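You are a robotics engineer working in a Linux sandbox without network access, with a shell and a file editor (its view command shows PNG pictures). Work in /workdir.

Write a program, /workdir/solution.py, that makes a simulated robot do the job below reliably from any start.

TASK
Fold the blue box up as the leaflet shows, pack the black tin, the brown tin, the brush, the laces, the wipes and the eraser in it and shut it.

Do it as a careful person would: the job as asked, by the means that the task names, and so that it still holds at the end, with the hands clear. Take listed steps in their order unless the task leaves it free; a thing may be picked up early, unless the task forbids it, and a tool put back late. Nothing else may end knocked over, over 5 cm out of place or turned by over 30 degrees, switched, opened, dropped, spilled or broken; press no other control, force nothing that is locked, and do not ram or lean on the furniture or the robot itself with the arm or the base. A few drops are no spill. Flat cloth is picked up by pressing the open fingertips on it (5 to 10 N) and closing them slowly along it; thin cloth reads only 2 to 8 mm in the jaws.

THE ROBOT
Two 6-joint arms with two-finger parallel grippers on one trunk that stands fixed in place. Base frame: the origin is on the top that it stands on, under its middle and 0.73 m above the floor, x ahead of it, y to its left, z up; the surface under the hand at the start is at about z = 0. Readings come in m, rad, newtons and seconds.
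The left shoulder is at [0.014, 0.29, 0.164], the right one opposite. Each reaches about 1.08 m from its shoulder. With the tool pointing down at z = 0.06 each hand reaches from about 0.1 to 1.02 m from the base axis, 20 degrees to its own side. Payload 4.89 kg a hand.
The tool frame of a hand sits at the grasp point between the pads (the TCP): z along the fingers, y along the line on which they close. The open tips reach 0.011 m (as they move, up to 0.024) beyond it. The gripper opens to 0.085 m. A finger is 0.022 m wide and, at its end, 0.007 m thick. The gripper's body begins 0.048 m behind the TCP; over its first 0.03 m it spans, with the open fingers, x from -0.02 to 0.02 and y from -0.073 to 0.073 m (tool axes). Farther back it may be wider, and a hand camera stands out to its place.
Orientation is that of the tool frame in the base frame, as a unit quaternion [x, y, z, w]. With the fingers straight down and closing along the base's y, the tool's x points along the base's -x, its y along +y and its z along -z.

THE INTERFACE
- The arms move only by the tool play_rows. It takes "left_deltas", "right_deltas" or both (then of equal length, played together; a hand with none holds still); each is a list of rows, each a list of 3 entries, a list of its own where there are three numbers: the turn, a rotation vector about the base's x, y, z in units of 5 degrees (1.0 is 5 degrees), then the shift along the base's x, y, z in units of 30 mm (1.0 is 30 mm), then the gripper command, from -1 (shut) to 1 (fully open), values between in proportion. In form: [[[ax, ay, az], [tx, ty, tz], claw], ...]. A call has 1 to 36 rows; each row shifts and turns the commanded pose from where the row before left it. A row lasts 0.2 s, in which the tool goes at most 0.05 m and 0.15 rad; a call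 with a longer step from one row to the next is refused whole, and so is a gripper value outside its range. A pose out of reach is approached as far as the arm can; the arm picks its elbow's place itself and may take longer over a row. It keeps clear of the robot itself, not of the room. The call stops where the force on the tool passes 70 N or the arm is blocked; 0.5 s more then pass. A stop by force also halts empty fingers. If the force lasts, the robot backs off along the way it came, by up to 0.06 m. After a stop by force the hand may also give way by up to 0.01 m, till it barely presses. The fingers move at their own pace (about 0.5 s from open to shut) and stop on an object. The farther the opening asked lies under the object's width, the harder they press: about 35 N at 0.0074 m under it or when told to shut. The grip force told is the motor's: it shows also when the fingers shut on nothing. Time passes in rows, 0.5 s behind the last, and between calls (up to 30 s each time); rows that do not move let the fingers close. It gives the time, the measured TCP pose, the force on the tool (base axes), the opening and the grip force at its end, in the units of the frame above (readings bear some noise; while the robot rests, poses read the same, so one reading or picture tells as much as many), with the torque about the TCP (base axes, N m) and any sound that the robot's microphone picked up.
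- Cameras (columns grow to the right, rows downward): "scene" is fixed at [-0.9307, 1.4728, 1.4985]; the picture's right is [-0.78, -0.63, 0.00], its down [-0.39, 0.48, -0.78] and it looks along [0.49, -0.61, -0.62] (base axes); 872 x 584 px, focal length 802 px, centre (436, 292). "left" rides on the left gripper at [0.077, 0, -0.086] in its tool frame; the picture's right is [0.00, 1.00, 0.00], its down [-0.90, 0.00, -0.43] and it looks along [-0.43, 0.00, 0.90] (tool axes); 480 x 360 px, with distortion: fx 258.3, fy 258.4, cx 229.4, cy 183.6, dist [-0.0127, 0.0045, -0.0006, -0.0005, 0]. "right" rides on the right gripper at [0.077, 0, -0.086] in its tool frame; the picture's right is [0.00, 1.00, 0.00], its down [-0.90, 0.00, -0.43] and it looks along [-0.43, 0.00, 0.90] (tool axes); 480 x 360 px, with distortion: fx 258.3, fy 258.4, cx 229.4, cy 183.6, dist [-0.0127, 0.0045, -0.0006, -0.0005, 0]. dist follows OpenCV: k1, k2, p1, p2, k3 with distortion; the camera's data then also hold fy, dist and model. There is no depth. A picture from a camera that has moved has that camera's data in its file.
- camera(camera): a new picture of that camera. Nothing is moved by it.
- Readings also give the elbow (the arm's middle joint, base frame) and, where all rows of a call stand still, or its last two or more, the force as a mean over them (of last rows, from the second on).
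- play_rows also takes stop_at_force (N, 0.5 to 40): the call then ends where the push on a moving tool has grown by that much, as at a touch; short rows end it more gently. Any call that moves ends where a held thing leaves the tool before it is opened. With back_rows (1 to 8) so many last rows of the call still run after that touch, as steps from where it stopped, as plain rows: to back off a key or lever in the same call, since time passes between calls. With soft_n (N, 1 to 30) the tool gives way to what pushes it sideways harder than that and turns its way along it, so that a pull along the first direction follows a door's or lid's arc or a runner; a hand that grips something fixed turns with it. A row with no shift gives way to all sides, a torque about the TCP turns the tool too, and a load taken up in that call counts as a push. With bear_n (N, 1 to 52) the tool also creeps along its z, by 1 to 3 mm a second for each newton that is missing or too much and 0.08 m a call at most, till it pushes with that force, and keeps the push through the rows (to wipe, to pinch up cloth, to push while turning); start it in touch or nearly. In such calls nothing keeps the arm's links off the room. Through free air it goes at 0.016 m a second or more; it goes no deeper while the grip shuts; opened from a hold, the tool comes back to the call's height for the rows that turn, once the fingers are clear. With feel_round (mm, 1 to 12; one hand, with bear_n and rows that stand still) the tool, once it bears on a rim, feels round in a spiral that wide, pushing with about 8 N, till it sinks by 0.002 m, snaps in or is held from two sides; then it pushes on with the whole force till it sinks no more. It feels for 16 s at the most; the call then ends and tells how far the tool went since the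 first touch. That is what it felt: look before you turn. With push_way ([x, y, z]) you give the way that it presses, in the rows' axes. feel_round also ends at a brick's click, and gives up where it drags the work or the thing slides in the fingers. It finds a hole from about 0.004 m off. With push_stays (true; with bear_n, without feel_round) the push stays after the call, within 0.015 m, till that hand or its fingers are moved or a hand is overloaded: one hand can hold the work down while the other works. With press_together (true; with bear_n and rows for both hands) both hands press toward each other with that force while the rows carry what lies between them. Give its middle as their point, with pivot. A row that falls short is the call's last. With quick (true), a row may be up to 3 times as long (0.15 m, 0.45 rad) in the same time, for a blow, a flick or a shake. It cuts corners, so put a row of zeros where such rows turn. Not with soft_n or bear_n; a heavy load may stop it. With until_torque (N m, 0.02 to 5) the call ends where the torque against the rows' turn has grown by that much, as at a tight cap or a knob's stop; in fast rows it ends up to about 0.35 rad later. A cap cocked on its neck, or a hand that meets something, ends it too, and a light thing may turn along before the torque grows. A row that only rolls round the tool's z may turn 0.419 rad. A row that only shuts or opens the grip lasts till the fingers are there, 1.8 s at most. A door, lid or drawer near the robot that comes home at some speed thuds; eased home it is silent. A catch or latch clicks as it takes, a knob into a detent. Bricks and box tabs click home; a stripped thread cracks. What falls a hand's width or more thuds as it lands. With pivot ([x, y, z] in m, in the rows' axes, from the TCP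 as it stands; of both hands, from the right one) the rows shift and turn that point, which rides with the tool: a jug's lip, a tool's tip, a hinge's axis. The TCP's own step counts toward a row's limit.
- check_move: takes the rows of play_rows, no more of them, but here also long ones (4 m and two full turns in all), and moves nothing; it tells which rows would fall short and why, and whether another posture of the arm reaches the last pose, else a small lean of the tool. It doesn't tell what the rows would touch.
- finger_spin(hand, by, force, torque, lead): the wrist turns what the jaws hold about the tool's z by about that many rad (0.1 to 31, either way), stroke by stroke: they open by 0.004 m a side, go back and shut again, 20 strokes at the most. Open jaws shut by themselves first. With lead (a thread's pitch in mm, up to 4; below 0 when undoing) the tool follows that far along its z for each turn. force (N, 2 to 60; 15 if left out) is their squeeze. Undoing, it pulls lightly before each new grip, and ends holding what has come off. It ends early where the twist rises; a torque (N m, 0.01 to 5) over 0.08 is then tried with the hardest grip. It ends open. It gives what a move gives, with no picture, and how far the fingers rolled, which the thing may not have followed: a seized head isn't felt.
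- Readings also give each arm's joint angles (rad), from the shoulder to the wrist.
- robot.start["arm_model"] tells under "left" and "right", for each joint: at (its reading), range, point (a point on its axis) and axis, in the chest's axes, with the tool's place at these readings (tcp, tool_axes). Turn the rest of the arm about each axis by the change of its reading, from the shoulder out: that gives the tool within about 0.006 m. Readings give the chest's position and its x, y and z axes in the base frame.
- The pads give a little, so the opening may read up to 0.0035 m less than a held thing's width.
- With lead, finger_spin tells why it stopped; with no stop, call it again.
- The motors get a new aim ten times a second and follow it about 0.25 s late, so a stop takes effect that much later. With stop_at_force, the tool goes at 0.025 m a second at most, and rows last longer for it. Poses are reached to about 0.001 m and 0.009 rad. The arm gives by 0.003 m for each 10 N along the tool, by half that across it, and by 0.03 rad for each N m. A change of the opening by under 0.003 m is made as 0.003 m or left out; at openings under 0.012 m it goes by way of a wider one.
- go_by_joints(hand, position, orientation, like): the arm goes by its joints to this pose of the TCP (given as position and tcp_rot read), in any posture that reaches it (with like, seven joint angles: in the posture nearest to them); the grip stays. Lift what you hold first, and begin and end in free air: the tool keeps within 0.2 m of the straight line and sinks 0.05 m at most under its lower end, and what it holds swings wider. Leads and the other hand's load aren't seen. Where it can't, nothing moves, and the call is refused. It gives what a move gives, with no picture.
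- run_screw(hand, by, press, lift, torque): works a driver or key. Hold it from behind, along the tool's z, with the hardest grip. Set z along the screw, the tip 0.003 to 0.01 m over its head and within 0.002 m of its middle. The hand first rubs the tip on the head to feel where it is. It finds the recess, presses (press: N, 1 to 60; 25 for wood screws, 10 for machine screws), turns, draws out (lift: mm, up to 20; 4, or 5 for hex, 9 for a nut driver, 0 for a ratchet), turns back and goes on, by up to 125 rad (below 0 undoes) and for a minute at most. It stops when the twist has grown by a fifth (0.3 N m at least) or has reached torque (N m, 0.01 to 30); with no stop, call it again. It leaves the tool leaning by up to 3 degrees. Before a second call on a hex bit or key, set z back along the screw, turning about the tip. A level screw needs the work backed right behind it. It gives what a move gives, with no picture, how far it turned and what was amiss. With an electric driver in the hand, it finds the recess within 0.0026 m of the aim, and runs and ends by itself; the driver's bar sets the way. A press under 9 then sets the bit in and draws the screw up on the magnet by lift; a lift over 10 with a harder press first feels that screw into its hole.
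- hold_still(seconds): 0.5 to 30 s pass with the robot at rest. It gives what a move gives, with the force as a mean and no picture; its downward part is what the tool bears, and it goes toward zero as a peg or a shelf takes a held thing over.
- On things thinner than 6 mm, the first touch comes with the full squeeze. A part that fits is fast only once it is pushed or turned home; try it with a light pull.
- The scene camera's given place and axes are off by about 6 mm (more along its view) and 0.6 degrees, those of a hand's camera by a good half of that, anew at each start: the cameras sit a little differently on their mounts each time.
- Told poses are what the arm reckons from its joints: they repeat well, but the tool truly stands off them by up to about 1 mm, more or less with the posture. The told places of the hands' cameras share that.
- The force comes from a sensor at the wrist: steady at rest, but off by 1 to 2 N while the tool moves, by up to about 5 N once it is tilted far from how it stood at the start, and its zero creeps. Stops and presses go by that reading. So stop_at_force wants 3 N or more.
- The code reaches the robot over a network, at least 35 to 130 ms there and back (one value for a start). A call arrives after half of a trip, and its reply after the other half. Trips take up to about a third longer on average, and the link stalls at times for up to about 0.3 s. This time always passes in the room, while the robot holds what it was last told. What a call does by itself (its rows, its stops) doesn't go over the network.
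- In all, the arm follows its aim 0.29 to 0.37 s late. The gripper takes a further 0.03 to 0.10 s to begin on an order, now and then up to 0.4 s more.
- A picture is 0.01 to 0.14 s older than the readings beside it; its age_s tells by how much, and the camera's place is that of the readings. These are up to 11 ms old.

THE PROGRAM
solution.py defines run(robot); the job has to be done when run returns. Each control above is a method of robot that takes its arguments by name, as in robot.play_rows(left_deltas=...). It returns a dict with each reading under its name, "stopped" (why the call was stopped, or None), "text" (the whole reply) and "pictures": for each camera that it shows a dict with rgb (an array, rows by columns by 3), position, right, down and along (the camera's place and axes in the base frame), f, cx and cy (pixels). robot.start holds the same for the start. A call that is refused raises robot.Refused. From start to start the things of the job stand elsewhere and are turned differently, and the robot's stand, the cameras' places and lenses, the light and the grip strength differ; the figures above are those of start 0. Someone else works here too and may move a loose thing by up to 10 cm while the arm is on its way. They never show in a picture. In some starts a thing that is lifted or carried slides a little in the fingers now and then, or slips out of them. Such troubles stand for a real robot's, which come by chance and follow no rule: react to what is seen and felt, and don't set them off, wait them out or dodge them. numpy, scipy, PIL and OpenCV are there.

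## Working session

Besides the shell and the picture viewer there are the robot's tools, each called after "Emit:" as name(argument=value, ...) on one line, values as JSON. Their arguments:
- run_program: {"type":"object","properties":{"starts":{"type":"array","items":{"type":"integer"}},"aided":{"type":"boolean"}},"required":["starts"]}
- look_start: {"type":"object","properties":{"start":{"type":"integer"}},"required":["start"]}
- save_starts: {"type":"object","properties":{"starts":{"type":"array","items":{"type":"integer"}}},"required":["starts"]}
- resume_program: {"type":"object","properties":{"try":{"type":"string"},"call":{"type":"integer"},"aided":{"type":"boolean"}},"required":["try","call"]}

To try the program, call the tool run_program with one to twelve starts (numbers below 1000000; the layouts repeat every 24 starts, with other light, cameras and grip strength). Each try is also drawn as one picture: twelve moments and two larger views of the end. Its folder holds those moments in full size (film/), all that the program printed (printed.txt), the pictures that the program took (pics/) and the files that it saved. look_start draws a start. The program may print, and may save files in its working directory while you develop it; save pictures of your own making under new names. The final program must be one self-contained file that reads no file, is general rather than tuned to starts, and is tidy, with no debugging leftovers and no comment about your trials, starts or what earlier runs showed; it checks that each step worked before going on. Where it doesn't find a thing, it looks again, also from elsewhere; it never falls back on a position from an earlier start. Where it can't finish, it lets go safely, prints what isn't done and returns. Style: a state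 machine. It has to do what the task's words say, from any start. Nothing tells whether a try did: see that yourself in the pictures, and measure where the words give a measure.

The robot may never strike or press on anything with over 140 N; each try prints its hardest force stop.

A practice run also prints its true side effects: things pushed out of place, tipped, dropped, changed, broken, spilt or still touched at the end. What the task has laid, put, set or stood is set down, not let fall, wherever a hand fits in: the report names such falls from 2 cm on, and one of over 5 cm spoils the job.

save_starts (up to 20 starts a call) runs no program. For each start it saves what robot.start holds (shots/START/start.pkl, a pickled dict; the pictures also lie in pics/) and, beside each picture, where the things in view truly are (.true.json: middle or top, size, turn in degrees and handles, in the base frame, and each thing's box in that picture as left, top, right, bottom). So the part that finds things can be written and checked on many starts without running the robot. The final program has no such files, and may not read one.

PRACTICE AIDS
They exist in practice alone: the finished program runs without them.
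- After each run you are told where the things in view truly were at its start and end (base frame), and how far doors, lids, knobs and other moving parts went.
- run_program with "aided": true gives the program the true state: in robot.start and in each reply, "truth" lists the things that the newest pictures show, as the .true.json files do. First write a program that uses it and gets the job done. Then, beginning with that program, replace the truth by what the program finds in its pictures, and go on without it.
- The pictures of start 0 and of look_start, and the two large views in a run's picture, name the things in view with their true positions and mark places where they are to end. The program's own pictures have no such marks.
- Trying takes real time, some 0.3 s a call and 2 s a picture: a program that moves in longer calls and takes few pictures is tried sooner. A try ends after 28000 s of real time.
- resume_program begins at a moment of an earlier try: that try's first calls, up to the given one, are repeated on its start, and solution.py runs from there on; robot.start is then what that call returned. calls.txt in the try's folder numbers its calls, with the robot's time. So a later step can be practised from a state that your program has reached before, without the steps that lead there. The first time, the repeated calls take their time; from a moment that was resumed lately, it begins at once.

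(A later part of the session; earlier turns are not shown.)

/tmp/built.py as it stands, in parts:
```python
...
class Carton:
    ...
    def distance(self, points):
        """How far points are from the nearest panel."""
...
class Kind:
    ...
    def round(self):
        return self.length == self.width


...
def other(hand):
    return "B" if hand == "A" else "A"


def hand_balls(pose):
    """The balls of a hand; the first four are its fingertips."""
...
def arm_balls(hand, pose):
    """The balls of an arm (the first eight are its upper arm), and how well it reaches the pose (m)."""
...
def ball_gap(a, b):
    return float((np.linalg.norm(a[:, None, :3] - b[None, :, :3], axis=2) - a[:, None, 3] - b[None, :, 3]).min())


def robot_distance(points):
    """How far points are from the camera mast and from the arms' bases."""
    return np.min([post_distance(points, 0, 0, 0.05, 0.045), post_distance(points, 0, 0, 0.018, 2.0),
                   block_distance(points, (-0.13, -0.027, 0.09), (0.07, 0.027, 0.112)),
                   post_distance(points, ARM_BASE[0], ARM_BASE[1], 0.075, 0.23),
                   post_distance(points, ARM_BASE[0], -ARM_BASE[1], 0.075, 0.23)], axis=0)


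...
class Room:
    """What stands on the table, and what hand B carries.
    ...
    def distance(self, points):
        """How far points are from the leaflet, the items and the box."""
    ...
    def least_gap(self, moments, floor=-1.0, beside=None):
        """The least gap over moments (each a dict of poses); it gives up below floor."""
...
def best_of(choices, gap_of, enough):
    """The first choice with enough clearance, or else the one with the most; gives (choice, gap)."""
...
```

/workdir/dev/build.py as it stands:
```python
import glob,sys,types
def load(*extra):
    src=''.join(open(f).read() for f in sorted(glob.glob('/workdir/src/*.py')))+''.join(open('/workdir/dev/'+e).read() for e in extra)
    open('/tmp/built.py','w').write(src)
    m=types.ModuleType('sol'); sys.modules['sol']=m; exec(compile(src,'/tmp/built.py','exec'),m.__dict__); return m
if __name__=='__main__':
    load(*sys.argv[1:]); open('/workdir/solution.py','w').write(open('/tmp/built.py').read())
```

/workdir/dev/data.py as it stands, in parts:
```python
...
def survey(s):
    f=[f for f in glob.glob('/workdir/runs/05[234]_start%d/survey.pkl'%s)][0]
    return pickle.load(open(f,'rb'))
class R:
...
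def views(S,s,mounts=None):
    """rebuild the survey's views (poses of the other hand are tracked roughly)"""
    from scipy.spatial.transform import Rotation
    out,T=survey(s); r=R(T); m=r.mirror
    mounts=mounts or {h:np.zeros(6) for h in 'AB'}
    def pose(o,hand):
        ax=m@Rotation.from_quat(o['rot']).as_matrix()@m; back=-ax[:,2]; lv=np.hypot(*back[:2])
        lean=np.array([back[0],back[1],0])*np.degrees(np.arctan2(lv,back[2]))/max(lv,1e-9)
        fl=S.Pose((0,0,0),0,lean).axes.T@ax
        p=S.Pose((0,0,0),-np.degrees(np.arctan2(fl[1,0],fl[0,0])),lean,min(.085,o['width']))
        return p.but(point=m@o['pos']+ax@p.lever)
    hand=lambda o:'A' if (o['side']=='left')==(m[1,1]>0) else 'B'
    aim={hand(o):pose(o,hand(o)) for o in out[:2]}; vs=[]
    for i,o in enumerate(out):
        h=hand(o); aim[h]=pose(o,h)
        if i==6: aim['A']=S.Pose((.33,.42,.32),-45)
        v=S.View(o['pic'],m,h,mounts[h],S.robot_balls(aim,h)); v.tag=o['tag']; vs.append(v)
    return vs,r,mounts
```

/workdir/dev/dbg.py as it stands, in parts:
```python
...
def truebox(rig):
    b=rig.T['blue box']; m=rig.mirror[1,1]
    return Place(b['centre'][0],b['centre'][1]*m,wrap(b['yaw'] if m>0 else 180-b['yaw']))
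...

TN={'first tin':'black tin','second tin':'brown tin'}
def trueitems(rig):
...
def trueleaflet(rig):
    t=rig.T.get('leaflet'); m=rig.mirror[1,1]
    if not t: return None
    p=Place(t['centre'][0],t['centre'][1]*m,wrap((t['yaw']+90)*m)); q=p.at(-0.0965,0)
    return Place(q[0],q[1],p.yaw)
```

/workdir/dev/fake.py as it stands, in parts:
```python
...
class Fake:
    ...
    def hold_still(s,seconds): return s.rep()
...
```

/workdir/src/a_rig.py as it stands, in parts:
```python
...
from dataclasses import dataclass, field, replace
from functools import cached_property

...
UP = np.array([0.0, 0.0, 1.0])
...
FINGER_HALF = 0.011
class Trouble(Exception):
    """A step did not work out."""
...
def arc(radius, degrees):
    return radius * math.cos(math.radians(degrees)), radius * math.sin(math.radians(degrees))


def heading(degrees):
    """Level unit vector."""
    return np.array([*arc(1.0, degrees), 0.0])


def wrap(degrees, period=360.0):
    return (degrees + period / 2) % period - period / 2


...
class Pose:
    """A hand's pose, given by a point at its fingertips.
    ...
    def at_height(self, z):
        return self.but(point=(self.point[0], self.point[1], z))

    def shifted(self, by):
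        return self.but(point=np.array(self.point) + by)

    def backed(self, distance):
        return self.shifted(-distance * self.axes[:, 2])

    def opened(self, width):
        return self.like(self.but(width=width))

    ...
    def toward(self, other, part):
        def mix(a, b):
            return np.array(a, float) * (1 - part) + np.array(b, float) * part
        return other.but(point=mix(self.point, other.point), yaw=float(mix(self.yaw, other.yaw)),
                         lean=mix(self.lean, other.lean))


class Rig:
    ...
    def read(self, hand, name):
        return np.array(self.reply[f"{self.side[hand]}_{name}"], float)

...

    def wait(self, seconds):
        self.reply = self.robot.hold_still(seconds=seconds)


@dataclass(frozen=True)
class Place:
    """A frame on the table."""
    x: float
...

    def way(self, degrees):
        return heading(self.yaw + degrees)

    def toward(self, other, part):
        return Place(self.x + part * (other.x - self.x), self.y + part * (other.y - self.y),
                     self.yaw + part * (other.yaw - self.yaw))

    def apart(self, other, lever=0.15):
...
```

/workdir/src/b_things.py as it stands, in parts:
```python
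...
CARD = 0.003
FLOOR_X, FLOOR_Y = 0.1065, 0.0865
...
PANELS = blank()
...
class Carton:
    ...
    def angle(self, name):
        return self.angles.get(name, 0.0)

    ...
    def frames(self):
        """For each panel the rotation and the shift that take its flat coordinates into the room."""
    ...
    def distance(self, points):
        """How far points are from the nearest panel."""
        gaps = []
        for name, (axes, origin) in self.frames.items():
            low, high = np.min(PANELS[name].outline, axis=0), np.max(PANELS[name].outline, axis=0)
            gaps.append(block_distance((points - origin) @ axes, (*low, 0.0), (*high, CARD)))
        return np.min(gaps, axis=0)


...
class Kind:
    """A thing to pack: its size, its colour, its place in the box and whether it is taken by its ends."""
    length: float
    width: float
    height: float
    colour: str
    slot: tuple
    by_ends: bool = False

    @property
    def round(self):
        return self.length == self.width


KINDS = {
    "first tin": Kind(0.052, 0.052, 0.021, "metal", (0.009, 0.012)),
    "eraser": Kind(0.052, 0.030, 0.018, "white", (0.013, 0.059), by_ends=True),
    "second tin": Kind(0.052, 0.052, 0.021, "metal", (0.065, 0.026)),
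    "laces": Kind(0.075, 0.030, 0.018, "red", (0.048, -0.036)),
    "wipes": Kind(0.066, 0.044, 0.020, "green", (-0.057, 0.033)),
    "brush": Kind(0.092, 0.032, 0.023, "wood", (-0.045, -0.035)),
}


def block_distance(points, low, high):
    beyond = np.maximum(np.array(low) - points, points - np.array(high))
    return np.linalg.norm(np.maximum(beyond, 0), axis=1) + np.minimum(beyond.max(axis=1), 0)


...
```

```bash
cd /workdir
python - <<'EOF'
p='src/b_things.py'; s=open(p).read()
a=s.index('KINDS = {'); b=s.index('def block_distance')
s=s[:a]+'''KINDS = {
    "black tin": Kind(0.052, 0.052, 0.021, "metal", Place(-0.064, 0.028, 0.0)),
    "brown tin": Kind(0.052, 0.052, 0.021, "metal", Place(0.04, -0.036, 90.0)),
    "brush": Kind(0.092, 0.032, 0.023, "wood", Place(-0.04, -0.034, 0.0)),
    "laces": Kind(0.075, 0.030, 0.018, "red", Place(0.037, 0.036, 90.0)),
    "wipes": Kind(0.066, 0.044, 0.020, "green", Place(-0.008, 0.038, 90.0), by_ends=True),
    "eraser": Kind(0.052, 0.030, 0.018, "white", Place(0.075, 0.028, 90.0), by_ends=True),
}


'''+s[b:]
s=s.replace("    slot: tuple\n","    slot: Place\n")
s=s.replace('''        """How far points are from the nearest panel."""
        gaps = []
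        for name, (axes, origin) in self.frames.items():
            low, high = np.min(PANELS[name].outline, axis=0), np.max(PANELS[name].outline, axis=0)
            gaps.append(block_distance((points - origin) @ axes, (*low, 0.0), (*high, CARD)))
        return np.min(gaps, axis=0)
''','''        """How far points are from the nearest panel that does not lie flat."""
        gaps = [np.full(len(points), 1.0)]
        for name, (axes, origin) in self.frames.items():
            if axes[2, 2] < 0.999 or abs(origin[2]) > 0.002:
                low, high = np.min(PANELS[name].outline, axis=0), np.max(PANELS[name].outline, axis=0)
                gaps.append(block_distance((points - origin) @ axes, (*low, 0.0), (*high, CARD)))
        return np.min(gaps, axis=0)
''')
open(p,'w').write(s)
p='src/a_rig.py'; s=open(p).read()
s=s.replace('''    def way(self, degrees):
        return heading(self.yaw + degrees)
''','''    def way(self, degrees):
        return heading(self.yaw + degrees)

    def frame(self, x, y, yaw=0.0):
        """A frame that is given within this one."""
        return Place(*self.at(x, y)[:2], self.yaw + yaw)
''')
s=s.replace('''    def wait(self, seconds):
        self.reply = self.robot.hold_still(seconds=seconds)
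''','''    def wait(self, seconds):
        self.reply = self.robot.hold_still(seconds=seconds)

    def require(self, condition, complaint):
        if not condition:
            raise Trouble(complaint)
''')
open(p,'w').write(s)
p='dev/dbg.py'; s=open(p).read()
s=s.replace("TN={'first tin':'black tin','second tin':'brown tin'}","TN={}")
open(p,'w').write(s)
p='dev/data.py'; s=open(p).read()
s=s.replace("v.tag=o['tag']","v.tag={'first tin':'black tin','second tin':'brown tin'}.get(o['tag'],o['tag'])")
open(p,'w').write(s)
EOF
cat > src/d_plans.py <<'EOF'


# ---------------------------------------------------------------------------------------------
# The hands' work on the box. Each piece is a procedure that runs on the robot or as a rehearsal.
# Creases spring back, so they are bent well beyond their angle and kept there for a while.

ABOVE = 0.1
SET_TIME = 8.0


class Rehearsal:
    """Stands in for the robot, and notes the poses that a piece of work goes through."""

    def __init__(self):
        self.aim, self.moments, self.sounds = {}, [], ""

    def go(self, step=None, rest=None, guard=None, **ways):
        ways = {hand: [way] if isinstance(way, Pose) else list(way) for hand, way in ways.items()}
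        count = max(map(len, ways.values()))
        for leg in {0, count // 2, count - 1} if count > 3 else range(count):
            self.aim = {**self.aim, **{hand: way[min(leg, len(way) - 1)] for hand, way in ways.items()}}
            self.moments.append(self.aim)
        self.aim = {**self.aim, **{hand: way[-1] for hand, way in ways.items()}}

    approach = go

    def grip(self, hand, width):
        self.go(**{hand: self.aim[hand].opened(width)})

    def measured(self, hand):
        return self.aim[hand]

    def opening(self, hand):
        return self.aim[hand].width

    def force(self, hand):
        return np.zeros(3)

    def ignore(self, *_):
        pass

    sync = wait = require = ignore


def rehearse(work, box):
    rehearsal = Rehearsal()
    work(rehearsal, box)
    return rehearsal.moments


def facing(hand, box, degrees):
    """A hand's yaw, given against the box, within the range of its last joint."""
    middle = 45 if hand == "B" else -45
    return box.yaw + middle + wrap(degrees - middle)


def lift_off(rig, hand):
    rig.go(**{hand: rig.aim[hand].at_height(ABOVE)})


def hold_down(rig, hand, pose):
    """Press the card onto the table with both fingertips."""
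    rig.go(**{hand: pose.at_height(0.015)})
    rig.sync(hand)
    rig.go(**{hand: pose.at_height(-0.009)}, step=0.006, rest=1)
    rig.require(rig.force(hand)[2] > 10, "the card is not held down")


def pinch(rig, hand, pose, thickness=CARD):
    """Come down over a wall and shut the fingers on it."""
    rig.go(**{hand: pose.backed(0.04)})
    rig.sync(hand)
    rig.go(**{hand: pose}, step=0.015)
    rig.grip(hand, 0.0)
    rig.require(thickness - 0.002 < rig.opening(hand) < thickness + 0.003, "the card is not in the fingers")


def let_go(rig, hand, width):
    rig.grip(hand, width)
    back = rig.aim[hand].backed(0.04)
    rig.go(**{hand: [back, back.at_height(max(ABOVE, back.point[2]))]})


def pusher(hand, box, hinge, outward):
    """Poses of the shut fingers, by their face toward a hinge: out from it, height and lean."""
    yaw = facing(hand, box, hinge.yaw - box.yaw + 180 * outward)
    return lambda out, height, lean=0.0: Pose(hinge.at(out, 0.0, height), yaw, hinge.way(0) * lean, 0.0,
                                              (-FINGER_HALF if outward else FINGER_HALF, 0.0))


def prise(rig, hand, at, length, squeeze, top):
    """Press on the edge of a flat panel and take it up along its arc, till a finger fits under it."""
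    start = length + 0.006
    rig.go(**{hand: at(start, 0.008, -3)})
    rig.sync(hand)
    rig.go(**{hand: at(start, -0.002, -3)}, step=0.005, rest=1)
    table = rig.measured(hand).point[2]
    rig.require(table < 0.0022, "the finger stands on the card")
    radius = length - squeeze
    rig.go(**{hand: [at(start, table + 0.0002, -3), at(radius, table + 0.0002, -3)]}, step=0.003)
    rig.go(**{hand: [at(arc(radius, a)[0], arc(radius, a)[1] + table - 0.001, -3) for a in range(5, top + 1, 5)]},
           step=0.01)
    rig.wait(2.0)
    rig.go(**{hand: [at(start, arc(length, top)[1], -3), at(start, 0.004, -3)]}, step=0.01)
    rig.go(**{hand: [at(arc(length, a)[0] + 0.0015, max(0.004, arc(length, a)[1] - 0.014)) for a in range(20, 81, 10)]},
           step=0.01)


def fold_panel(rig, box, panel, length, radius, top, hand, along, outward, depth, aside, twist):
    """One hand holds the card down while the other turns a flat panel up and over to the top angle."""
    hinge = box.frame(*PANELS[panel].hinge, PANELS[panel].out)
    at = pusher(hand, box, hinge.frame(0.0, along), outward)
    holder = other(hand)
    hold = Pose(hinge.at(-depth, aside, ABOVE), facing(holder, box, PANELS[panel].out + twist), hinge.way(180) * 10, 0.06)
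    rig.approach(**{holder: hold, hand: at(length + 0.006, ABOVE, -3)})
    hold_down(rig, holder, hold)
    prise(rig, hand, at, length, 0.006, 40)
    way = [at(arc(radius, a)[0] + arc(CARD / 2, a)[1], arc(radius, a)[1] - arc(CARD / 2, a)[0] + CARD / 2)
           for a in np.linspace(90, top, 7)]
    rig.go(**{hand: way}, step=0.01)
    rig.wait(SET_TIME)
    rig.go(**{hand: way[::-1] + [at(0.025, length - 0.01), at(0.025, ABOVE)]}, step=0.02)
    lift_off(rig, holder)


def panel_folds(panel, length, radius, top, alongs, depths):
    return [partial(fold_panel, panel=panel, length=length, radius=radius, top=top, hand=hand, along=along,
                    outward=outward, depth=depth, aside=along + off, twist=twist)
            for off in (0.0, 0.03, -0.03) for depth in depths for along in alongs if abs(along + off) < 0.041
            for outward in (True, False) for twist in (0, 180) for hand in "AB"]


def side_pinch(hand, box, sx, y, lean=0.0, flip=0):
    """The open hand over a side wall."""
    return Pose(box.at(sx * (FLOOR_X + 0.004), y, 0.03), facing(hand, box, (90 if hand == "B" else -90) + flip),
                box.way(0) * 8 * sx + box.way(90) * lean, 0.04)


def front_pinch(hand, box, x, flip=0):
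    """The open hand over the finished front wall."""
    return Pose(box.at(x, -0.083, 0.035), facing(hand, box, flip), width=0.03)


def fold_ear(rig, box, sx, sy, lean, away):
    """One hand keeps the side wall upright while the other turns its ear in."""
    hand = "A" if sy > 0 else "B"
    holder = other(hand)

    def at(angle, gap=0.0):
        c, s = arc(1.0, angle)
        off = CARD / 2 + gap + 0.013 * abs(c) + FINGER_HALF * abs(s)
        return Pose(box.at(sx * (0.111 - 0.036 * s + off * c), sy * (0.0835 + 0.036 * c + off * s), 0.028),
                    box.yaw - 90 * sy, box.way(90) * sy * lean * max(0.0, angle - 60) / 90)

    hold = side_pinch(holder, box, sx, -sy * 0.055, -sy * away)
    rig.approach(**{holder: hold.backed(0.07), hand: at(0, 0.012).at_height(ABOVE)})
    pinch(rig, holder, hold)
    rig.go(**{hand: at(0, 0.012)})
    rig.sync(hand)
    rig.go(**{hand: [at(a) for a in np.linspace(0, 152, 12)]}, step=0.012)
    rig.wait(SET_TIME)
    rig.go(**{hand: [at(a) for a in np.linspace(152, 75, 5)] + [at(75).at_height(ABOVE)]}, step=0.02)
    let_go(rig, holder, hold.width)


def ear_folds(sx, sy):
    return [partial(fold_ear, sx=sx, sy=sy, lean=lean, away=away) for lean, away in ((12, 0), (0, 12), (12, 12), (20, 6))]


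def floor_hold(box, x, lean):
    return Pose(box.at(x, 0.048, ABOVE), box.yaw - 90, box.way(90) * lean, 0.03)


def bend_inner_wall(rig, box, x, lean):
    """Stand the inner wall up, so that it can be taken hold of."""
    at = pusher("B", box, box.frame(x, -0.1395, -90), True)
    hold = floor_hold(box, x, lean)
    rig.approach(A=hold, B=at(0.0637, ABOVE, -3))
    hold_down(rig, "A", hold)
    prise(rig, "B", at, 0.0577, 0.0047, 50)
    rig.go(B=[at(0.0015, 0.043), at(-0.01, 0.04)], step=0.01)
    rig.wait(5.0)
    rig.go(B=[at(0.06, 0.04), at(0.06, ABOVE)], step=0.02)
    lift_off(rig, "A")


def raise_front_wall(rig, box, x, lean):
    """Take the inner wall and lead it along the front wall's arc."""
    def at(angle, z, width=0.0):
        out, up = arc(0.0595, angle)
        return Pose(box.at(x, -FLOOR_Y - out, z + up), box.yaw, width=width)

    hold = floor_hold(box, x, lean)
    rig.approach(A=hold, B=at(0, ABOVE, 0.075))
    hold_down(rig, "A", hold)
    pinch(rig, "B", at(0, 0.029, 0.075))
    rig.go(B=[at(a, 0.017) for a in range(10, 91, 10)], step=0.01)
    rig.wait(SET_TIME)
    rig.grip("B", 0.075)
    rig.go(B=rig.aim["B"].at_height(0.14))
    lift_off(rig, "A")


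def lock_front_wall(rig, box, x, lean):
    """Roll the inner wall over the ears, squeeze it to the front wall and press its tabs home."""
    def inner(y, z):
        return Pose(box.at(0.0, y, z), box.yaw, width=0.03, offset=(0.0, 0.015))

    def outer(width, z):
        return Pose(box.at(0.0, min(-0.083 - width / 2, -0.0895 * (width > 0)), z) if width < 0.011
                    else box.at(0.0, -0.0895, z), box.yaw, width=width, offset=(0.0, -width / 2))

    def press(z):
        return Pose(box.at(0.075, -0.083, z), box.yaw - 180, box.way(0) * 20)

    hold = floor_hold(box, x, lean)
    rig.approach(A=hold, B=inner(-0.165, 0.14))
    hold_down(rig, "A", hold)
    rig.go(B=inner(-0.165, 0.085))
    rig.sync("B")
    rig.go(B=[inner(y, z) for y, z in ((-0.1, 0.088), (-0.075, 0.088), (-0.064, 0.078), (-0.061, 0.066))], step=0.008)
    rig.go(B=inner(-0.061, 0.032), step=0.004, rest=2)
    for width, z in ((0.026, 0.03), (0.022, 0.028), (0.018, 0.026), (0.014, 0.024), (0.01, 0.022), (0.0, 0.022)):
        rig.go(B=outer(width, z), step=0.004, rest=3)
    rig.require(0.0075 < rig.opening("B") < 0.012, "the inner wall is not against the front wall")
    rig.go(B=outer(0.0, 0.02).opened(0.009), rest=2)
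    lift_off(rig, "A")
    rig.go(A=[Pose(box.at(0.13, 0.06, ABOVE), box.yaw - 180), press(ABOVE), press(0.066)])
    rig.sync("A")
    rig.go(A=press(0.043), step=0.002, rest=4)
    lift_off(rig, "A")
    let_go(rig, "B", 0.03)


def front_works(work):
    return [partial(work, x=x, lean=lean) for lean in (14, 22) for x in (0.0, 0.02, -0.02)]


def shut_lid(rig, box):
    """Raise the back wall by the flap, push the lid over, tuck the flap in and press the lid down."""
    def flap(angle, width=0.0):
        lean = min(angle, 40)
        return Pose(box.at(0.0, FLOOR_Y + arc(0.2175, angle)[0] - arc(0.025, lean)[1],
                           CARD / 2 + arc(0.2175, angle)[1] + arc(0.025, lean)[0]), box.yaw, box.way(-90) * lean, width)

    def behind(y, z):
        return Pose(box.at(0.0, y, z), box.yaw, offset=(0.0, -0.013))

    def on_lid(angle, along, width=0.0):
        c, s = arc(1.0, angle)
        return Pose(box.at(0.0, FLOOR_Y - along * s + 0.002 * c, 0.0545 + along * c + 0.002 * s), box.yaw,
                    box.way(90) * np.interp(angle, [0, 10, 70], [0, 20, 33]), width,
                    (0.0, -width / 2 - np.interp(angle, [0, 20, 55], [0.013, 0.009, 0.0])))

    def tucker(y, z):
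        return Pose(box.at(0.0, y, z), box.yaw + 90, box.way(-90) * 6, 0.0, (-FINGER_HALF, 0.0))

    hold = front_pinch("B", box, 0.04)
    rig.approach(B=hold.at_height(ABOVE), A=flap(0, 0.07).at_height(ABOVE))
    pinch(rig, "B", hold, 3 * CARD)
    pinch(rig, "A", flap(0, 0.07))
    rig.go(A=[flap(a) for a in range(5, 76, 5)], step=0.02)
    rig.wait(3.0)
    rig.go(A=[flap(a) for a in range(70, 44, -5)], step=0.02)
    rig.grip("A", 0.07)
    rig.go(A=[rig.aim["A"].backed(0.04), behind(0.24, 0.22), behind(0.325, 0.18), behind(0.325, 0.075)])
    rig.go(A=[behind(FLOOR_Y + arc(0.2165, a)[0] + 0.002, arc(0.2165, a)[1] - 0.014) for a in range(25, 91, 5)], step=0.02)
    rig.go(A=[on_lid(a, 0.148) for a in range(5, 31, 5)], step=0.02)
    rig.grip("B", hold.width)
    rig.go(B=[hold.at_height(0.07), tucker(-0.125, 0.085)])
    rig.go(A=[on_lid(a, 0.148) for a in range(35, 71, 5)], step=0.02)
    rig.go(A=[on_lid(71, 0.148 - width / 2, width) for width in (0.015, 0.03, 0.045, 0.06, 0.075)]
           + [on_lid(73, 0.068, 0.075)], step=0.01, rest=1)
    rig.go(B=[tucker(-0.105, 0.07), tucker(-0.09, 0.066), tucker(-0.078, 0.061), tucker(-0.073, 0.06)], step=0.005, rest=2)
    rig.go(A=rig.aim["A"].shifted(-0.014 * UP), B=tucker(-0.078, 0.06), step=0.002, rest=2)
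    rig.go(B=[tucker(-0.1, 0.07), tucker(-0.11, 0.11)], step=0.01)
    rig.go(B=[tucker(-0.044, 0.11), tucker(-0.044, 0.085)])
    rig.go(B=tucker(-0.044, 0.056), step=0.004, rest=2)
    rig.wait(5.0)
    rig.go(A=rig.aim["A"].backed(0.08), B=tucker(-0.044, 0.13))


def drag_box(rig, box, goal, hand, hold, thickness):
    """Take the box by a wall and slide it to a place."""
    start = hold(hand, box)
    rig.approach(**{hand: start.backed(0.07)})
    pinch(rig, hand, start, thickness)
    rig.go(**{hand: [hold(hand, box.toward(goal, part)).opened(0.0) for part in np.linspace(0.125, 1, 8)]},
           step=0.015, rest=1)
    let_go(rig, hand, start.width)


def drags(carton, goal):
    """The ways to slide the box, by the walls that stand."""
    holds = []
    if carton.angle("wall top") > 60:
        holds += [(partial(front_pinch, x=x, flip=flip), 3 * CARD) for x in (0.0, 0.04, -0.04) for flip in (0, 180)]
    for sx, side in ((1, "far side"), (-1, "near side")):
        if carton.angle(side) > 60:
            holds += [(partial(side_pinch, sx=sx, y=y, flip=flip), CARD) for y in (0.0, 0.045, -0.045) for flip in (0, 180)]
    return [partial(drag_box, goal=goal, hand=hand, hold=hold, thickness=thickness)
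            for hold, thickness in holds for hand in "BA"]


@dataclass(frozen=True)
class Step:
    """A piece of work on the box: its variants, and the angles that it leaves."""
    variants: list
    angles: dict


SIDE, WING = (0.053, 0.0395, 138, (0.0, 0.03, -0.03, 0.055, -0.055), (0.157, 0.19, 0.13)), (0.045, 0.033, 160)
STEPS = {
    "far side": Step(panel_folds("far side", *SIDE), {"far side": 79}),
    "near side": Step(panel_folds("near side", *SIDE), {"near side": 79}),
    "far back ear": Step(ear_folds(1, 1), {"far back ear": 87}),
    "far front ear": Step(ear_folds(1, -1), {"far front ear": 87}),
    "near back ear": Step(ear_folds(-1, 1), {"near back ear": 87}),
    "near front ear": Step(ear_folds(-1, -1), {"near front ear": 87}),
    "inner wall": Step(front_works(bend_inner_wall), {"wall top": 5, "inner wall": 54}),
    "front wall": Step(front_works(raise_front_wall), {"front wall": 50, "wall top": 5, "inner wall": 21}),
    "tabs": Step(front_works(lock_front_wall),
                 {"front wall": 90, "wall top": 80, "inner wall": 100, "far side": 89, "near side": 89}),
    "far wing": Step(panel_folds("far wing", *WING, (0.0, -0.025), (0.142, 0.17)), {"far wing": 91}),
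    "near wing": Step(panel_folds("near wing", *WING, (0.0, 0.025), (0.142, 0.17)), {"near wing": 91}),
    "flap": Step(panel_folds("flap", 0.045, 0.033, 104, (-0.03, -0.055, 0.0), (0.128, 0.15)), {"flap": 58}),
    "lid": Step([shut_lid], {"back wall": 88, "lid": 92, "flap": 88}),
}
EOF
sed -i 's/from functools import cached_property/from functools import cached_property, partial/' src/a_rig.py
cat > /tmp/t1.py <<'EOF'
import sys,time; sys.path.insert(0,'/workdir/dev')
import build,data,numpy as np
S=build.load('dbg.py')
def best(room,name,box):
    return S.best_of(S.STEPS[name].variants,lambda w,f:room.least_gap(S.rehearse(w,box),f),0.012)
for s in range(24):
    r=data.R(data.survey(s)[1]); room=S.Room(S.trueleaflet(r)); box=S.truebox(r); t=time.time()
    w,g=best(room,'far side',box); k=dict(w.keywords)
    print(s,'%.3f %.3f %.0f'%(box.x,box.y,box.yaw),'gap %.4f'%g,[k[n] for n in('hand','along','outward','depth','aside','twist')],'%.1fs'%(time.time()-t))
EOF
python /tmp/t1.py
```

```text
0 0.109 0.234 -3 gap -0.0187 ['A', -0.03, True, 0.13, -0.03, 0] 0.5s
1 0.233 0.122 -8 gap 0.0282 ['B', 0.0, True, 0.157, 0.0, 0] 0.0s
2 0.181 0.170 0 gap -0.0130 ['A', -0.055, False, 0.157, -0.025, 0] 0.7s
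3 0.104 0.184 -8 gap 0.0038 ['A', -0.03, True, 0.19, -0.03, 0] 0.4s
4 0.128 0.231 14 gap -0.0077 ['B', -0.03, True, 0.19, -0.03, 0] 0.4s
5 0.155 0.188 5 gap 0.0109 ['B', -0.03, True, 0.19, -0.03, 0] 0.5s
6 0.156 0.175 -1 gap 0.0052 ['B', -0.055, False, 0.19, -0.025, 0] 0.4s
7 0.094 0.224 1 gap -0.0134 ['A', -0.055, True, 0.13, -0.025, 0] 0.5s
8 0.084 0.159 4 gap 0.0142 ['B', 0.0, True, 0.157, 0.0, 0] 0.0s
9 0.104 0.196 -17 gap -0.0011 ['A', 0.0, True, 0.157, -0.03, 0] 0.4s
10 0.161 0.227 -23 gap -0.0239 ['A', -0.03, True, 0.157, -0.03, 180] 0.3s
11 0.175 0.167 20 gap 0.0236 ['B', 0.0, True, 0.157, 0.0, 0] 0.0s
12 0.153 0.222 10 gap -0.0007 ['A', 0.0, True, 0.13, -0.03, 0] 0.6s
13 0.109 0.219 10 gap 0.0013 ['B', -0.03, True, 0.19, -0.03, 0] 0.4s
14 0.100 0.232 -10 gap -0.0196 ['A', -0.03, True, 0.13, -0.03, 0] 0.4s
15 0.206 0.270 -4 gap -0.0265 ['A', 0.0, False, 0.13, -0.03, 180] 0.4s
16 0.121 0.166 1 gap 0.0236 ['B', -0.03, True, 0.157, -0.03, 0] 0.1s
17 0.169 0.181 12 gap 0.0250 ['B', -0.03, True, 0.157, -0.03, 0] 0.1s
18 0.242 0.040 37 gap 0.0190 ['A', 0.0, True, 0.157, 0.0, 0] 0.0s
19 0.071 0.211 28 gap 0.0060 ['B', -0.055, True, 0.13, -0.025, 0] 0.8s
20 0.158 0.235 -23 gap -0.0277 ['A', 0.0, True, 0.13, -0.03, 180] 0.3s
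21 0.162 0.181 0 gap 0.0062 ['A', 0.0, True, 0.157, 0.0, 0] 0.8s
22 0.150 0.198 -13 gap 0.0003 ['A', -0.03, True, 0.157, -0.03, 180] 0.4s
23 0.089 0.232 -6 gap -0.0210 ['A', -0.03, True, 0.13, -0.03, 180] 0.7s
```

```bash
cd /workdir && cat >> dev/dbg.py <<'EOF'
def why(room,moments):
    best=(9,)
    for i,poses in enumerate(moments):
        bodies=[]
        for hand,pose in poses.items():
            f=hand_balls(pose); arm,reach=arm_balls(hand,pose); bodies.append(np.concatenate([f,arm]))
            balls=np.concatenate([f,arm[3:]]); up=f[f[:,3]>.01]
            a=robot_distance(balls[:,:3])-balls[:,3]; b=room.distance(balls[:,:3])-balls[:,3]
            for n,g in (('reach',reach),('robot%d'%a.argmin(),a.min()),('room%d'%b.argmin(),b.min()),('table',(up[:,2]-up[:,3]).min()),('own arm',ball_gap(f,arm[:8]))):
                best=min(best,(round(float(g),4),hand,n,i,len(moments)))
        if len(bodies)==2:
            a,b=bodies; d=np.linalg.norm(a[:,None,:3]-b[None,:,:3],axis=2)-a[:,None,3]-b[None,:,3]-.008
            best=min(best,(round(float(d.min()),4),'AB',str(tuple(int(k) for k in np.unravel_index(d.argmin(),d.shape))),i,len(moments)))
    return best
EOF
cat > /tmp/t1.py <<'EOF'
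import sys,time; sys.path.insert(0,'/workdir/dev')
import build,data,numpy as np
from functools import partial
S=build.load('dbg.py')
V=[partial(S.fold_panel,panel='far side',length=.053,radius=.0395,top=138,hand=hand,along=al,outward=o,depth=d,aside=al+off,twist=t)
   for off in (0,-.03,.03) for d in (.157,.19,.13,.23) for al in (0,-.03,-.055,-.068,.04) for o in (True,False) for t in (0,180,90,-90) for hand in 'AB']
for s in eval(sys.argv[1]):
    r=data.R(data.survey(s)[1]); room=S.Room(S.trueleaflet(r)); box=S.truebox(r); t=time.time()
    w,g=S.best_of(V,lambda w,f:room.least_gap(S.rehearse(w,box),f),0.012); k=dict(w.keywords)
    print(s,'%.3f %.3f %.0f'%(box.x,box.y,box.yaw),'gap %.4f'%g,[k[n] for n in('hand','along','outward','depth','aside','twist')],S.why(room,S.rehearse(w,box)),'%.1fs'%(time.time()-t))
EOF
python /tmp/t1.py "range(24)"
```

```text
0 0.109 0.234 -3 gap 0.0121 ['B', -0.068, True, 0.23, -0.068, 0] (0.0121, 'A', 'reach', 2, 22) 0.6s
1 0.233 0.122 -8 gap 0.0282 ['B', 0, True, 0.157, 0, 0] (0.0282, 'A', 'table', 2, 22) 0.0s
2 0.181 0.170 0 gap -0.0128 ['A', -0.068, False, 0.157, -0.068, 0] (-0.0128, 'A', 'room1', 4, 22) 2.6s
3 0.104 0.184 -8 gap 0.0186 ['B', -0.055, True, 0.157, -0.055, 0] (0.0186, 'A', 'reach', 2, 22) 0.2s
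4 0.128 0.231 14 gap 0.0150 ['B', -0.068, True, 0.157, -0.068, 0] (0.015, 'A', 'reach', 2, 22) 0.3s
5 0.155 0.188 5 gap 0.0282 ['B', -0.055, True, 0.157, -0.055, 0] (0.0282, 'A', 'table', 2, 22) 0.1s
6 0.156 0.175 -1 gap 0.0085 ['B', -0.068, False, 0.157, -0.068, -90] (0.0085, 'B', 'room1', 4, 22) 1.6s
7 0.094 0.224 1 gap 0.0196 ['B', -0.068, True, 0.19, -0.068, 0] (0.0196, 'A', 'reach', 2, 22) 0.4s
8 0.084 0.159 4 gap 0.0142 ['B', 0, True, 0.157, 0, 0] (0.0142, 'A', 'reach', 2, 22) 0.0s
9 0.104 0.196 -17 gap 0.0125 ['B', -0.068, True, 0.23, -0.068, 0] (0.0125, 'A', 'reach', 2, 22) 0.8s
10 0.161 0.227 -23 gap 0.0066 ['A', -0.068, False, 0.19, -0.098, 90] (0.0066, 'AB', '(37, 40)', 17, 22) 1.5s
11 0.175 0.167 20 gap 0.0236 ['B', 0, True, 0.157, 0, 0] (0.0236, 'A', 'reach', 2, 22) 0.0s
12 0.153 0.222 10 gap 0.0176 ['B', -0.068, True, 0.157, -0.068, 0] (0.0176, 'A', 'reach', 2, 22) 0.2s
13 0.109 0.219 10 gap 0.0235 ['B', -0.068, True, 0.157, -0.068, 0] (0.0235, 'A', 'reach', 2, 22) 0.2s
14 0.100 0.232 -10 gap 0.0126 ['B', -0.068, True, 0.157, -0.098, 0] (0.0126, 'A', 'reach', 2, 22) 0.8s
15 0.206 0.270 -4 gap -0.0150 ['A', -0.068, False, 0.157, -0.068, 0] (-0.015, 'A', 'room1', 4, 22) 1.5s
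16 0.121 0.166 1 gap 0.0236 ['B', -0.03, True, 0.157, -0.03, 0] (0.0236, 'A', 'reach', 2, 22) 0.1s
17 0.169 0.181 12 gap 0.0139 ['A', 0, True, 0.157, 0, 90] (0.0139, 'B', 'robot36', 0, 22) 0.0s
18 0.242 0.040 37 gap 0.0190 ['A', 0, True, 0.157, 0, 0] (0.019, 'B', 'robot17', 2, 22) 0.0s
19 0.071 0.211 28 gap 0.0132 ['B', -0.068, True, 0.13, -0.038000000000000006, 0] (0.0132, 'AB', '(37, 21)', 17, 22) 2.4s
20 0.158 0.235 -23 gap 0.0018 ['A', -0.055, True, 0.157, -0.08499999999999999, 90] (0.0018, 'AB', '(37, 21)', 17, 22) 1.5s
21 0.162 0.181 0 gap 0.0282 ['B', -0.055, True, 0.157, -0.055, 0] (0.0282, 'A', 'table', 2, 22) 0.1s
22 0.150 0.198 -13 gap 0.0178 ['B', -0.055, True, 0.157, -0.08499999999999999, 0] (0.0178, 'B', 'room10', 4, 22) 0.7s
23 0.089 0.232 -6 gap 0.0173 ['B', -0.068, True, 0.23, -0.068, 0] (0.0173, 'A', 'reach', 2, 22) 0.5s
```

```bash
cd /workdir && cat > /tmp/t1.py <<'EOF'
import sys,time; sys.path.insert(0,'/workdir/dev')
import build,data,numpy as np
from functools import partial
S=build.load('dbg.py')
V=[partial(S.fold_panel,panel='near side',length=.053,radius=.0395,top=138,hand=hand,along=-al,outward=o,depth=d,aside=-al-off,twist=t)
   for off in (0,-.03,.03) for d in (.157,.19,.13) for al in (0,-.03,-.055,-.068,.04) for o in (True,False) for t in (0,180,90,-90) for hand in 'AB']
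W=[partial(S.bend_inner_wall,x=x,lean=l) for l in (14,0,22) for x in (0,.02,-.02,.088,-.088)]
for s in eval(sys.argv[1]):
    r=data.R(data.survey(s)[1]); room=S.Room(S.trueleaflet(r)); box=S.truebox(r); t=time.time()
    for VV in (V,W) if s in (2,6,10,15,20) else (W,):
        w,g=S.best_of(VV,lambda w,f:room.least_gap(S.rehearse(w,box),f),0.012); k=dict(w.keywords)
        print(s,'%.3f %.3f %.0f'%(box.x,box.y,box.yaw),'gap %.4f'%g,list(k.values())[-6:],S.why(room,S.rehearse(w,box)),'%.1fs'%(time.time()-t))
EOF
python /tmp/t1.py "range(24)"
```

```text
0 0.109 0.234 -3 gap -0.0457 [0.088, 0] (-0.0457, 'A', 'reach', 2, 20) 0.1s
1 0.233 0.122 -8 gap 0.0195 [0.02, 14] (0.0195, 'A', 'reach', 2, 20) 0.1s
2 0.181 0.170 0 gap 0.0282 ['A', 0.03, True, 0.157, 0.03, 0] (0.0282, 'B', 'table', 2, 22) 0.2s
2 0.181 0.170 0 gap 0.0290 [0.088, 0] (0.029, 'A', 'table', 2, 20) 0.3s
3 0.104 0.184 -8 gap -0.0111 [0.088, 0] (-0.0111, 'A', 'reach', 2, 20) 0.1s
4 0.128 0.231 14 gap -0.0527 [0.088, 0] (-0.0527, 'A', 'reach', 2, 20) 0.1s
5 0.155 0.188 5 gap -0.0042 [0.088, 0] (-0.0042, 'A', 'reach', 2, 20) 0.1s
6 0.156 0.175 -1 gap 0.0262 ['A', 0.03, True, 0.157, 0.03, 0] (0.0262, 'A', 'reach', 6, 22) 0.2s
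6 0.156 0.175 -1 gap 0.0147 [0.088, 0] (0.0147, 'A', 'reach', 2, 20) 0.3s
7 0.094 0.224 1 gap -0.0510 [0.088, 0] (-0.051, 'A', 'reach', 2, 20) 0.1s
8 0.084 0.159 4 gap -0.0197 [0.088, 0] (-0.0197, 'A', 'reach', 2, 20) 0.1s
9 0.104 0.196 -17 gap -0.0065 [0.088, 0] (-0.0065, 'A', 'reach', 2, 20) 0.1s
10 0.161 0.227 -23 gap -0.0317 ['A', 0.068, True, 0.157, 0.068, 0] (-0.0317, 'A', 'reach', 4, 22) 2.3s
10 0.161 0.227 -23 gap 0.0152 [0.088, 0] (0.0152, 'A', 'reach', 2, 20) 2.4s
11 0.175 0.167 20 gap -0.0016 [0.088, 0] (-0.0016, 'A', 'reach', 2, 20) 0.1s
12 0.153 0.222 10 gap -0.0322 [0.088, 0] (-0.0322, 'A', 'reach', 2, 20) 0.1s
13 0.109 0.219 10 gap -0.0519 [0.088, 0] (-0.0519, 'A', 'reach', 2, 20) 0.1s
14 0.100 0.232 -10 gap -0.0412 [0.088, 0] (-0.0412, 'A', 'reach', 2, 20) 0.1s
15 0.206 0.270 -4 gap -0.0311 ['A', 0.068, True, 0.157, 0.068, 0] (-0.0311, 'A', 'reach', 4, 22) 2.0s
15 0.206 0.270 -4 gap 0.0047 [0.088, 0] (0.0047, 'A', 'reach', 2, 20) 2.1s
16 0.121 0.166 1 gap -0.0029 [0.088, 0] (-0.0029, 'A', 'reach', 2, 20) 0.1s
17 0.169 0.181 12 gap -0.0016 [0.088, 0] (-0.0016, 'A', 'reach', 2, 20) 0.1s
18 0.242 0.040 37 gap 0.0274 [0, 14] (0.0274, 'A', 'table', 2, 20) 0.0s
19 0.071 0.211 28 gap -0.0259 [-0.088, 0] (-0.0259, 'A', 'reach', 2, 20) 0.1s
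20 0.158 0.235 -23 gap -0.0355 ['A', 0.068, True, 0.157, 0.068, 0] (-0.0355, 'A', 'reach', 4, 22) 2.1s
20 0.158 0.235 -23 gap 0.0080 [0.088, 0] (0.008, 'A', 'reach', 2, 20) 2.1s
21 0.162 0.181 0 gap 0.0129 [0.088, 0] (0.0129, 'A', 'reach', 2, 20) 0.1s
22 0.150 0.198 -13 gap 0.0133 [0.088, 0] (0.0133, 'A', 'reach', 2, 20) 0.1s
23 0.089 0.232 -6 gap -0.0496 [0.088, 0] (-0.0496, 'A', 'reach', 2, 20) 0.1s
```

```bash
cd /workdir && python - <<'EOF'
p='src/d_plans.py'; s=open(p).read()
s=s.replace('''            for off in (0.0, 0.03, -0.03) for depth in depths for along in alongs if abs(along + off) < 0.041
            for outward in (True, False) for twist in (0, 180) for hand in "AB"]''','''            for twist in (0, 180) for off in offs for depth in depths for along in alongs
            for outward in (True, False) for hand in "AB"]''')
s=s.replace("def panel_folds(panel, length, radius, top, alongs, depths):","def panel_folds(panel, length, radius, top, alongs, depths, offs=(0.0, 0.03, -0.03)):")
s=s.replace("(0.0, 0.03, -0.03, 0.055, -0.055), (0.157, 0.19, 0.13))","(0.0, 0.03, -0.03, 0.055, -0.055, 0.068, -0.068), (0.157, 0.19, 0.23, 0.13))")
s=s.replace('''def floor_hold(box, x, lean):
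    return Pose(box.at(x, 0.048, ABOVE)''','''def floor_hold(box, x, y, lean):
    return Pose(box.at(x, y, ABOVE)''').replace("(rig, box, x, lean)","(rig, box, x, y, lean)").replace("floor_hold(box, x, lean)","floor_hold(box, x, y, lean)")
s=s.replace('''def front_works(work):
    return [partial(work, x=x, lean=lean) for lean in (14, 22) for x in (0.0, 0.02, -0.02)]''','''def front_works(work, xs=(0.0, 0.02, -0.02)):
    return [partial(work, x=x, y=y, lean=lean) for x in xs for y in (0.048, 0.02, -0.01, -0.035) for lean in (14, 6, 22)]''')
s=s.replace("front_works(bend_inner_wall)","front_works(bend_inner_wall, (0.0, 0.025, -0.025, 0.088))")
open(p,'w').write(s)
EOF
cat > /tmp/t2.py <<'EOF'
import sys,time; sys.path.insert(0,'/workdir/dev')
import build,data,numpy as np
S=build.load('dbg.py')
L={s:S.trueleaflet(data.R(data.survey(s)[1])) for s in (6,22,1)}
for names,places in eval(sys.argv[1]):
  for pl in places:
    box=S.Place(*pl); line=str(pl)
    for n in names:
        res=[]
        for s,l in L.items():
            room=S.Room(l); w,g=S.best_of(S.STEPS[n].variants,lambda w,f:room.least_gap(S.rehearse(w,box),f),0.015)
            res.append((g,s,S.why(room,S.rehearse(w,box))[1:4]))
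        g,s,y=min(res); line+=' | %s %d'%(n,g*1e3)+(' L%d %s'%(s,'/'.join(map(str,y))) if g<.012 else '')
    print(line)
EOF
python /tmp/t2.py "[(['far side','near side'],[(.205,.13,0),(.16,.12,0),(.15,.13,10),(.13,.13,0),(.19,.0,0),(.2,0,20)]),(['far back ear','far front ear','near back ear','near front ear','inner wall','front wall','tabs'],[(.2,0,0),(.2,0,5),(.21,-.02,0),(.19,.04,0),(.2,.08,0),(.17,.1,0)]),(['far wing','near wing'],[(.2,0,15),(.2,-.03,15),(.21,-.075,10),(.2,-.075,15),(.18,-.1,5)]),(['flap','lid'],[(.225,-.075,0),(.21,-.1,0),(.22,-.12,0),(.2,-.075,-8),(.2,-.13,0),(.22,-.1,8)])]"
```

```text
(0.205, 0.13, 0) | far side -25 L22 A/room0/4 | near side 19
(0.16, 0.12, 0) | far side 5 L6 B/room1/4 | near side 28
(0.15, 0.13, 10) | far side 15 | near side 28
(0.13, 0.13, 0) | far side 22 | near side 21
(0.19, 0.0, 0) | far side 6 L22 A/room15/4 | near side -22 L1 A/robot9/3
(0.2, 0, 20) | far side -6 L22 A/room0/4 | near side 15
(0.2, 0, 0) | far back ear 12 | far front ear 23 | near back ear 15 | near front ear 15 | inner wall 22 | front wall 24 | tabs -9 L1 AB/(18, 18)/23
(0.2, 0, 5) | far back ear 20 | far front ear 26 | near back ear 20 | near front ear 5 L1 A/robot19/3 | inner wall 19 | front wall 24 | tabs -9 L1 AB/(18, 18)/23
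(0.21, -0.02, 0) | far back ear 4 L6 A/room16/4 | far front ear 16 | near back ear 16 | near front ear 1 L1 A/robot19/3 | inner wall 27 | front wall 24 | tabs -9 L1 AB/(18, 18)/23
(0.19, 0.04, 0) | far back ear 17 | far front ear 28 | near back ear -15 L1 B/robot16/3 | near front ear 2 L1 B/robot16/6 | inner wall 27 | front wall 24 | tabs -9 L1 AB/(18, 18)/23
(0.2, 0.08, 0) | far back ear 5 L6 A/room16/4 | far front ear 16 | near back ear -24 L1 B/robot16/3 | near front ear -11 L1 B/robot19/4 | inner wall 28 | front wall 12 | tabs -9 L1 AB/(18, 18)/23
(0.17, 0.1, 0) | far back ear 30 | far front ear 30 | near back ear -43 L1 B/robot38/2 | near front ear -30 L1 B/robot38/0 | inner wall 28 | front wall 7 L1 AB/(18, 16)/11 | tabs -9 L1 AB/(18, 18)/23
(0.2, 0, 15) | far wing 5 L6 AB/(18, 10)/17 | near wing 1 L1 A/reach/17
(0.2, -0.03, 15) | far wing 10 L6 B/room17/4 | near wing 18
(0.21, -0.075, 10) | far wing 3 L6 B/room0/4 | near wing 18
(0.2, -0.075, 15) | far wing 14 | near wing 17
(0.18, -0.1, 5) | far wing 7 L6 AB/(18, 17)/17 | near wing 18
(0.225, -0.075, 0) | flap 11 L1 A/reach/4 | lid -2 L1 A/reach/15
(0.21, -0.1, 0) | flap 13 | lid -3 L1 A/reach/15
(0.22, -0.12, 0) | flap 15 | lid 0 L1 B/reach/37
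(0.2, -0.075, -8) | flap 14 | lid -10 L1 B/reach/25
(0.2, -0.13, 0) | flap 24 | lid -28 L1 B/reach/37
(0.22, -0.1, 8) | flap -14 L1 A/reach/12 | lid -28 L1 A/reach/15
```

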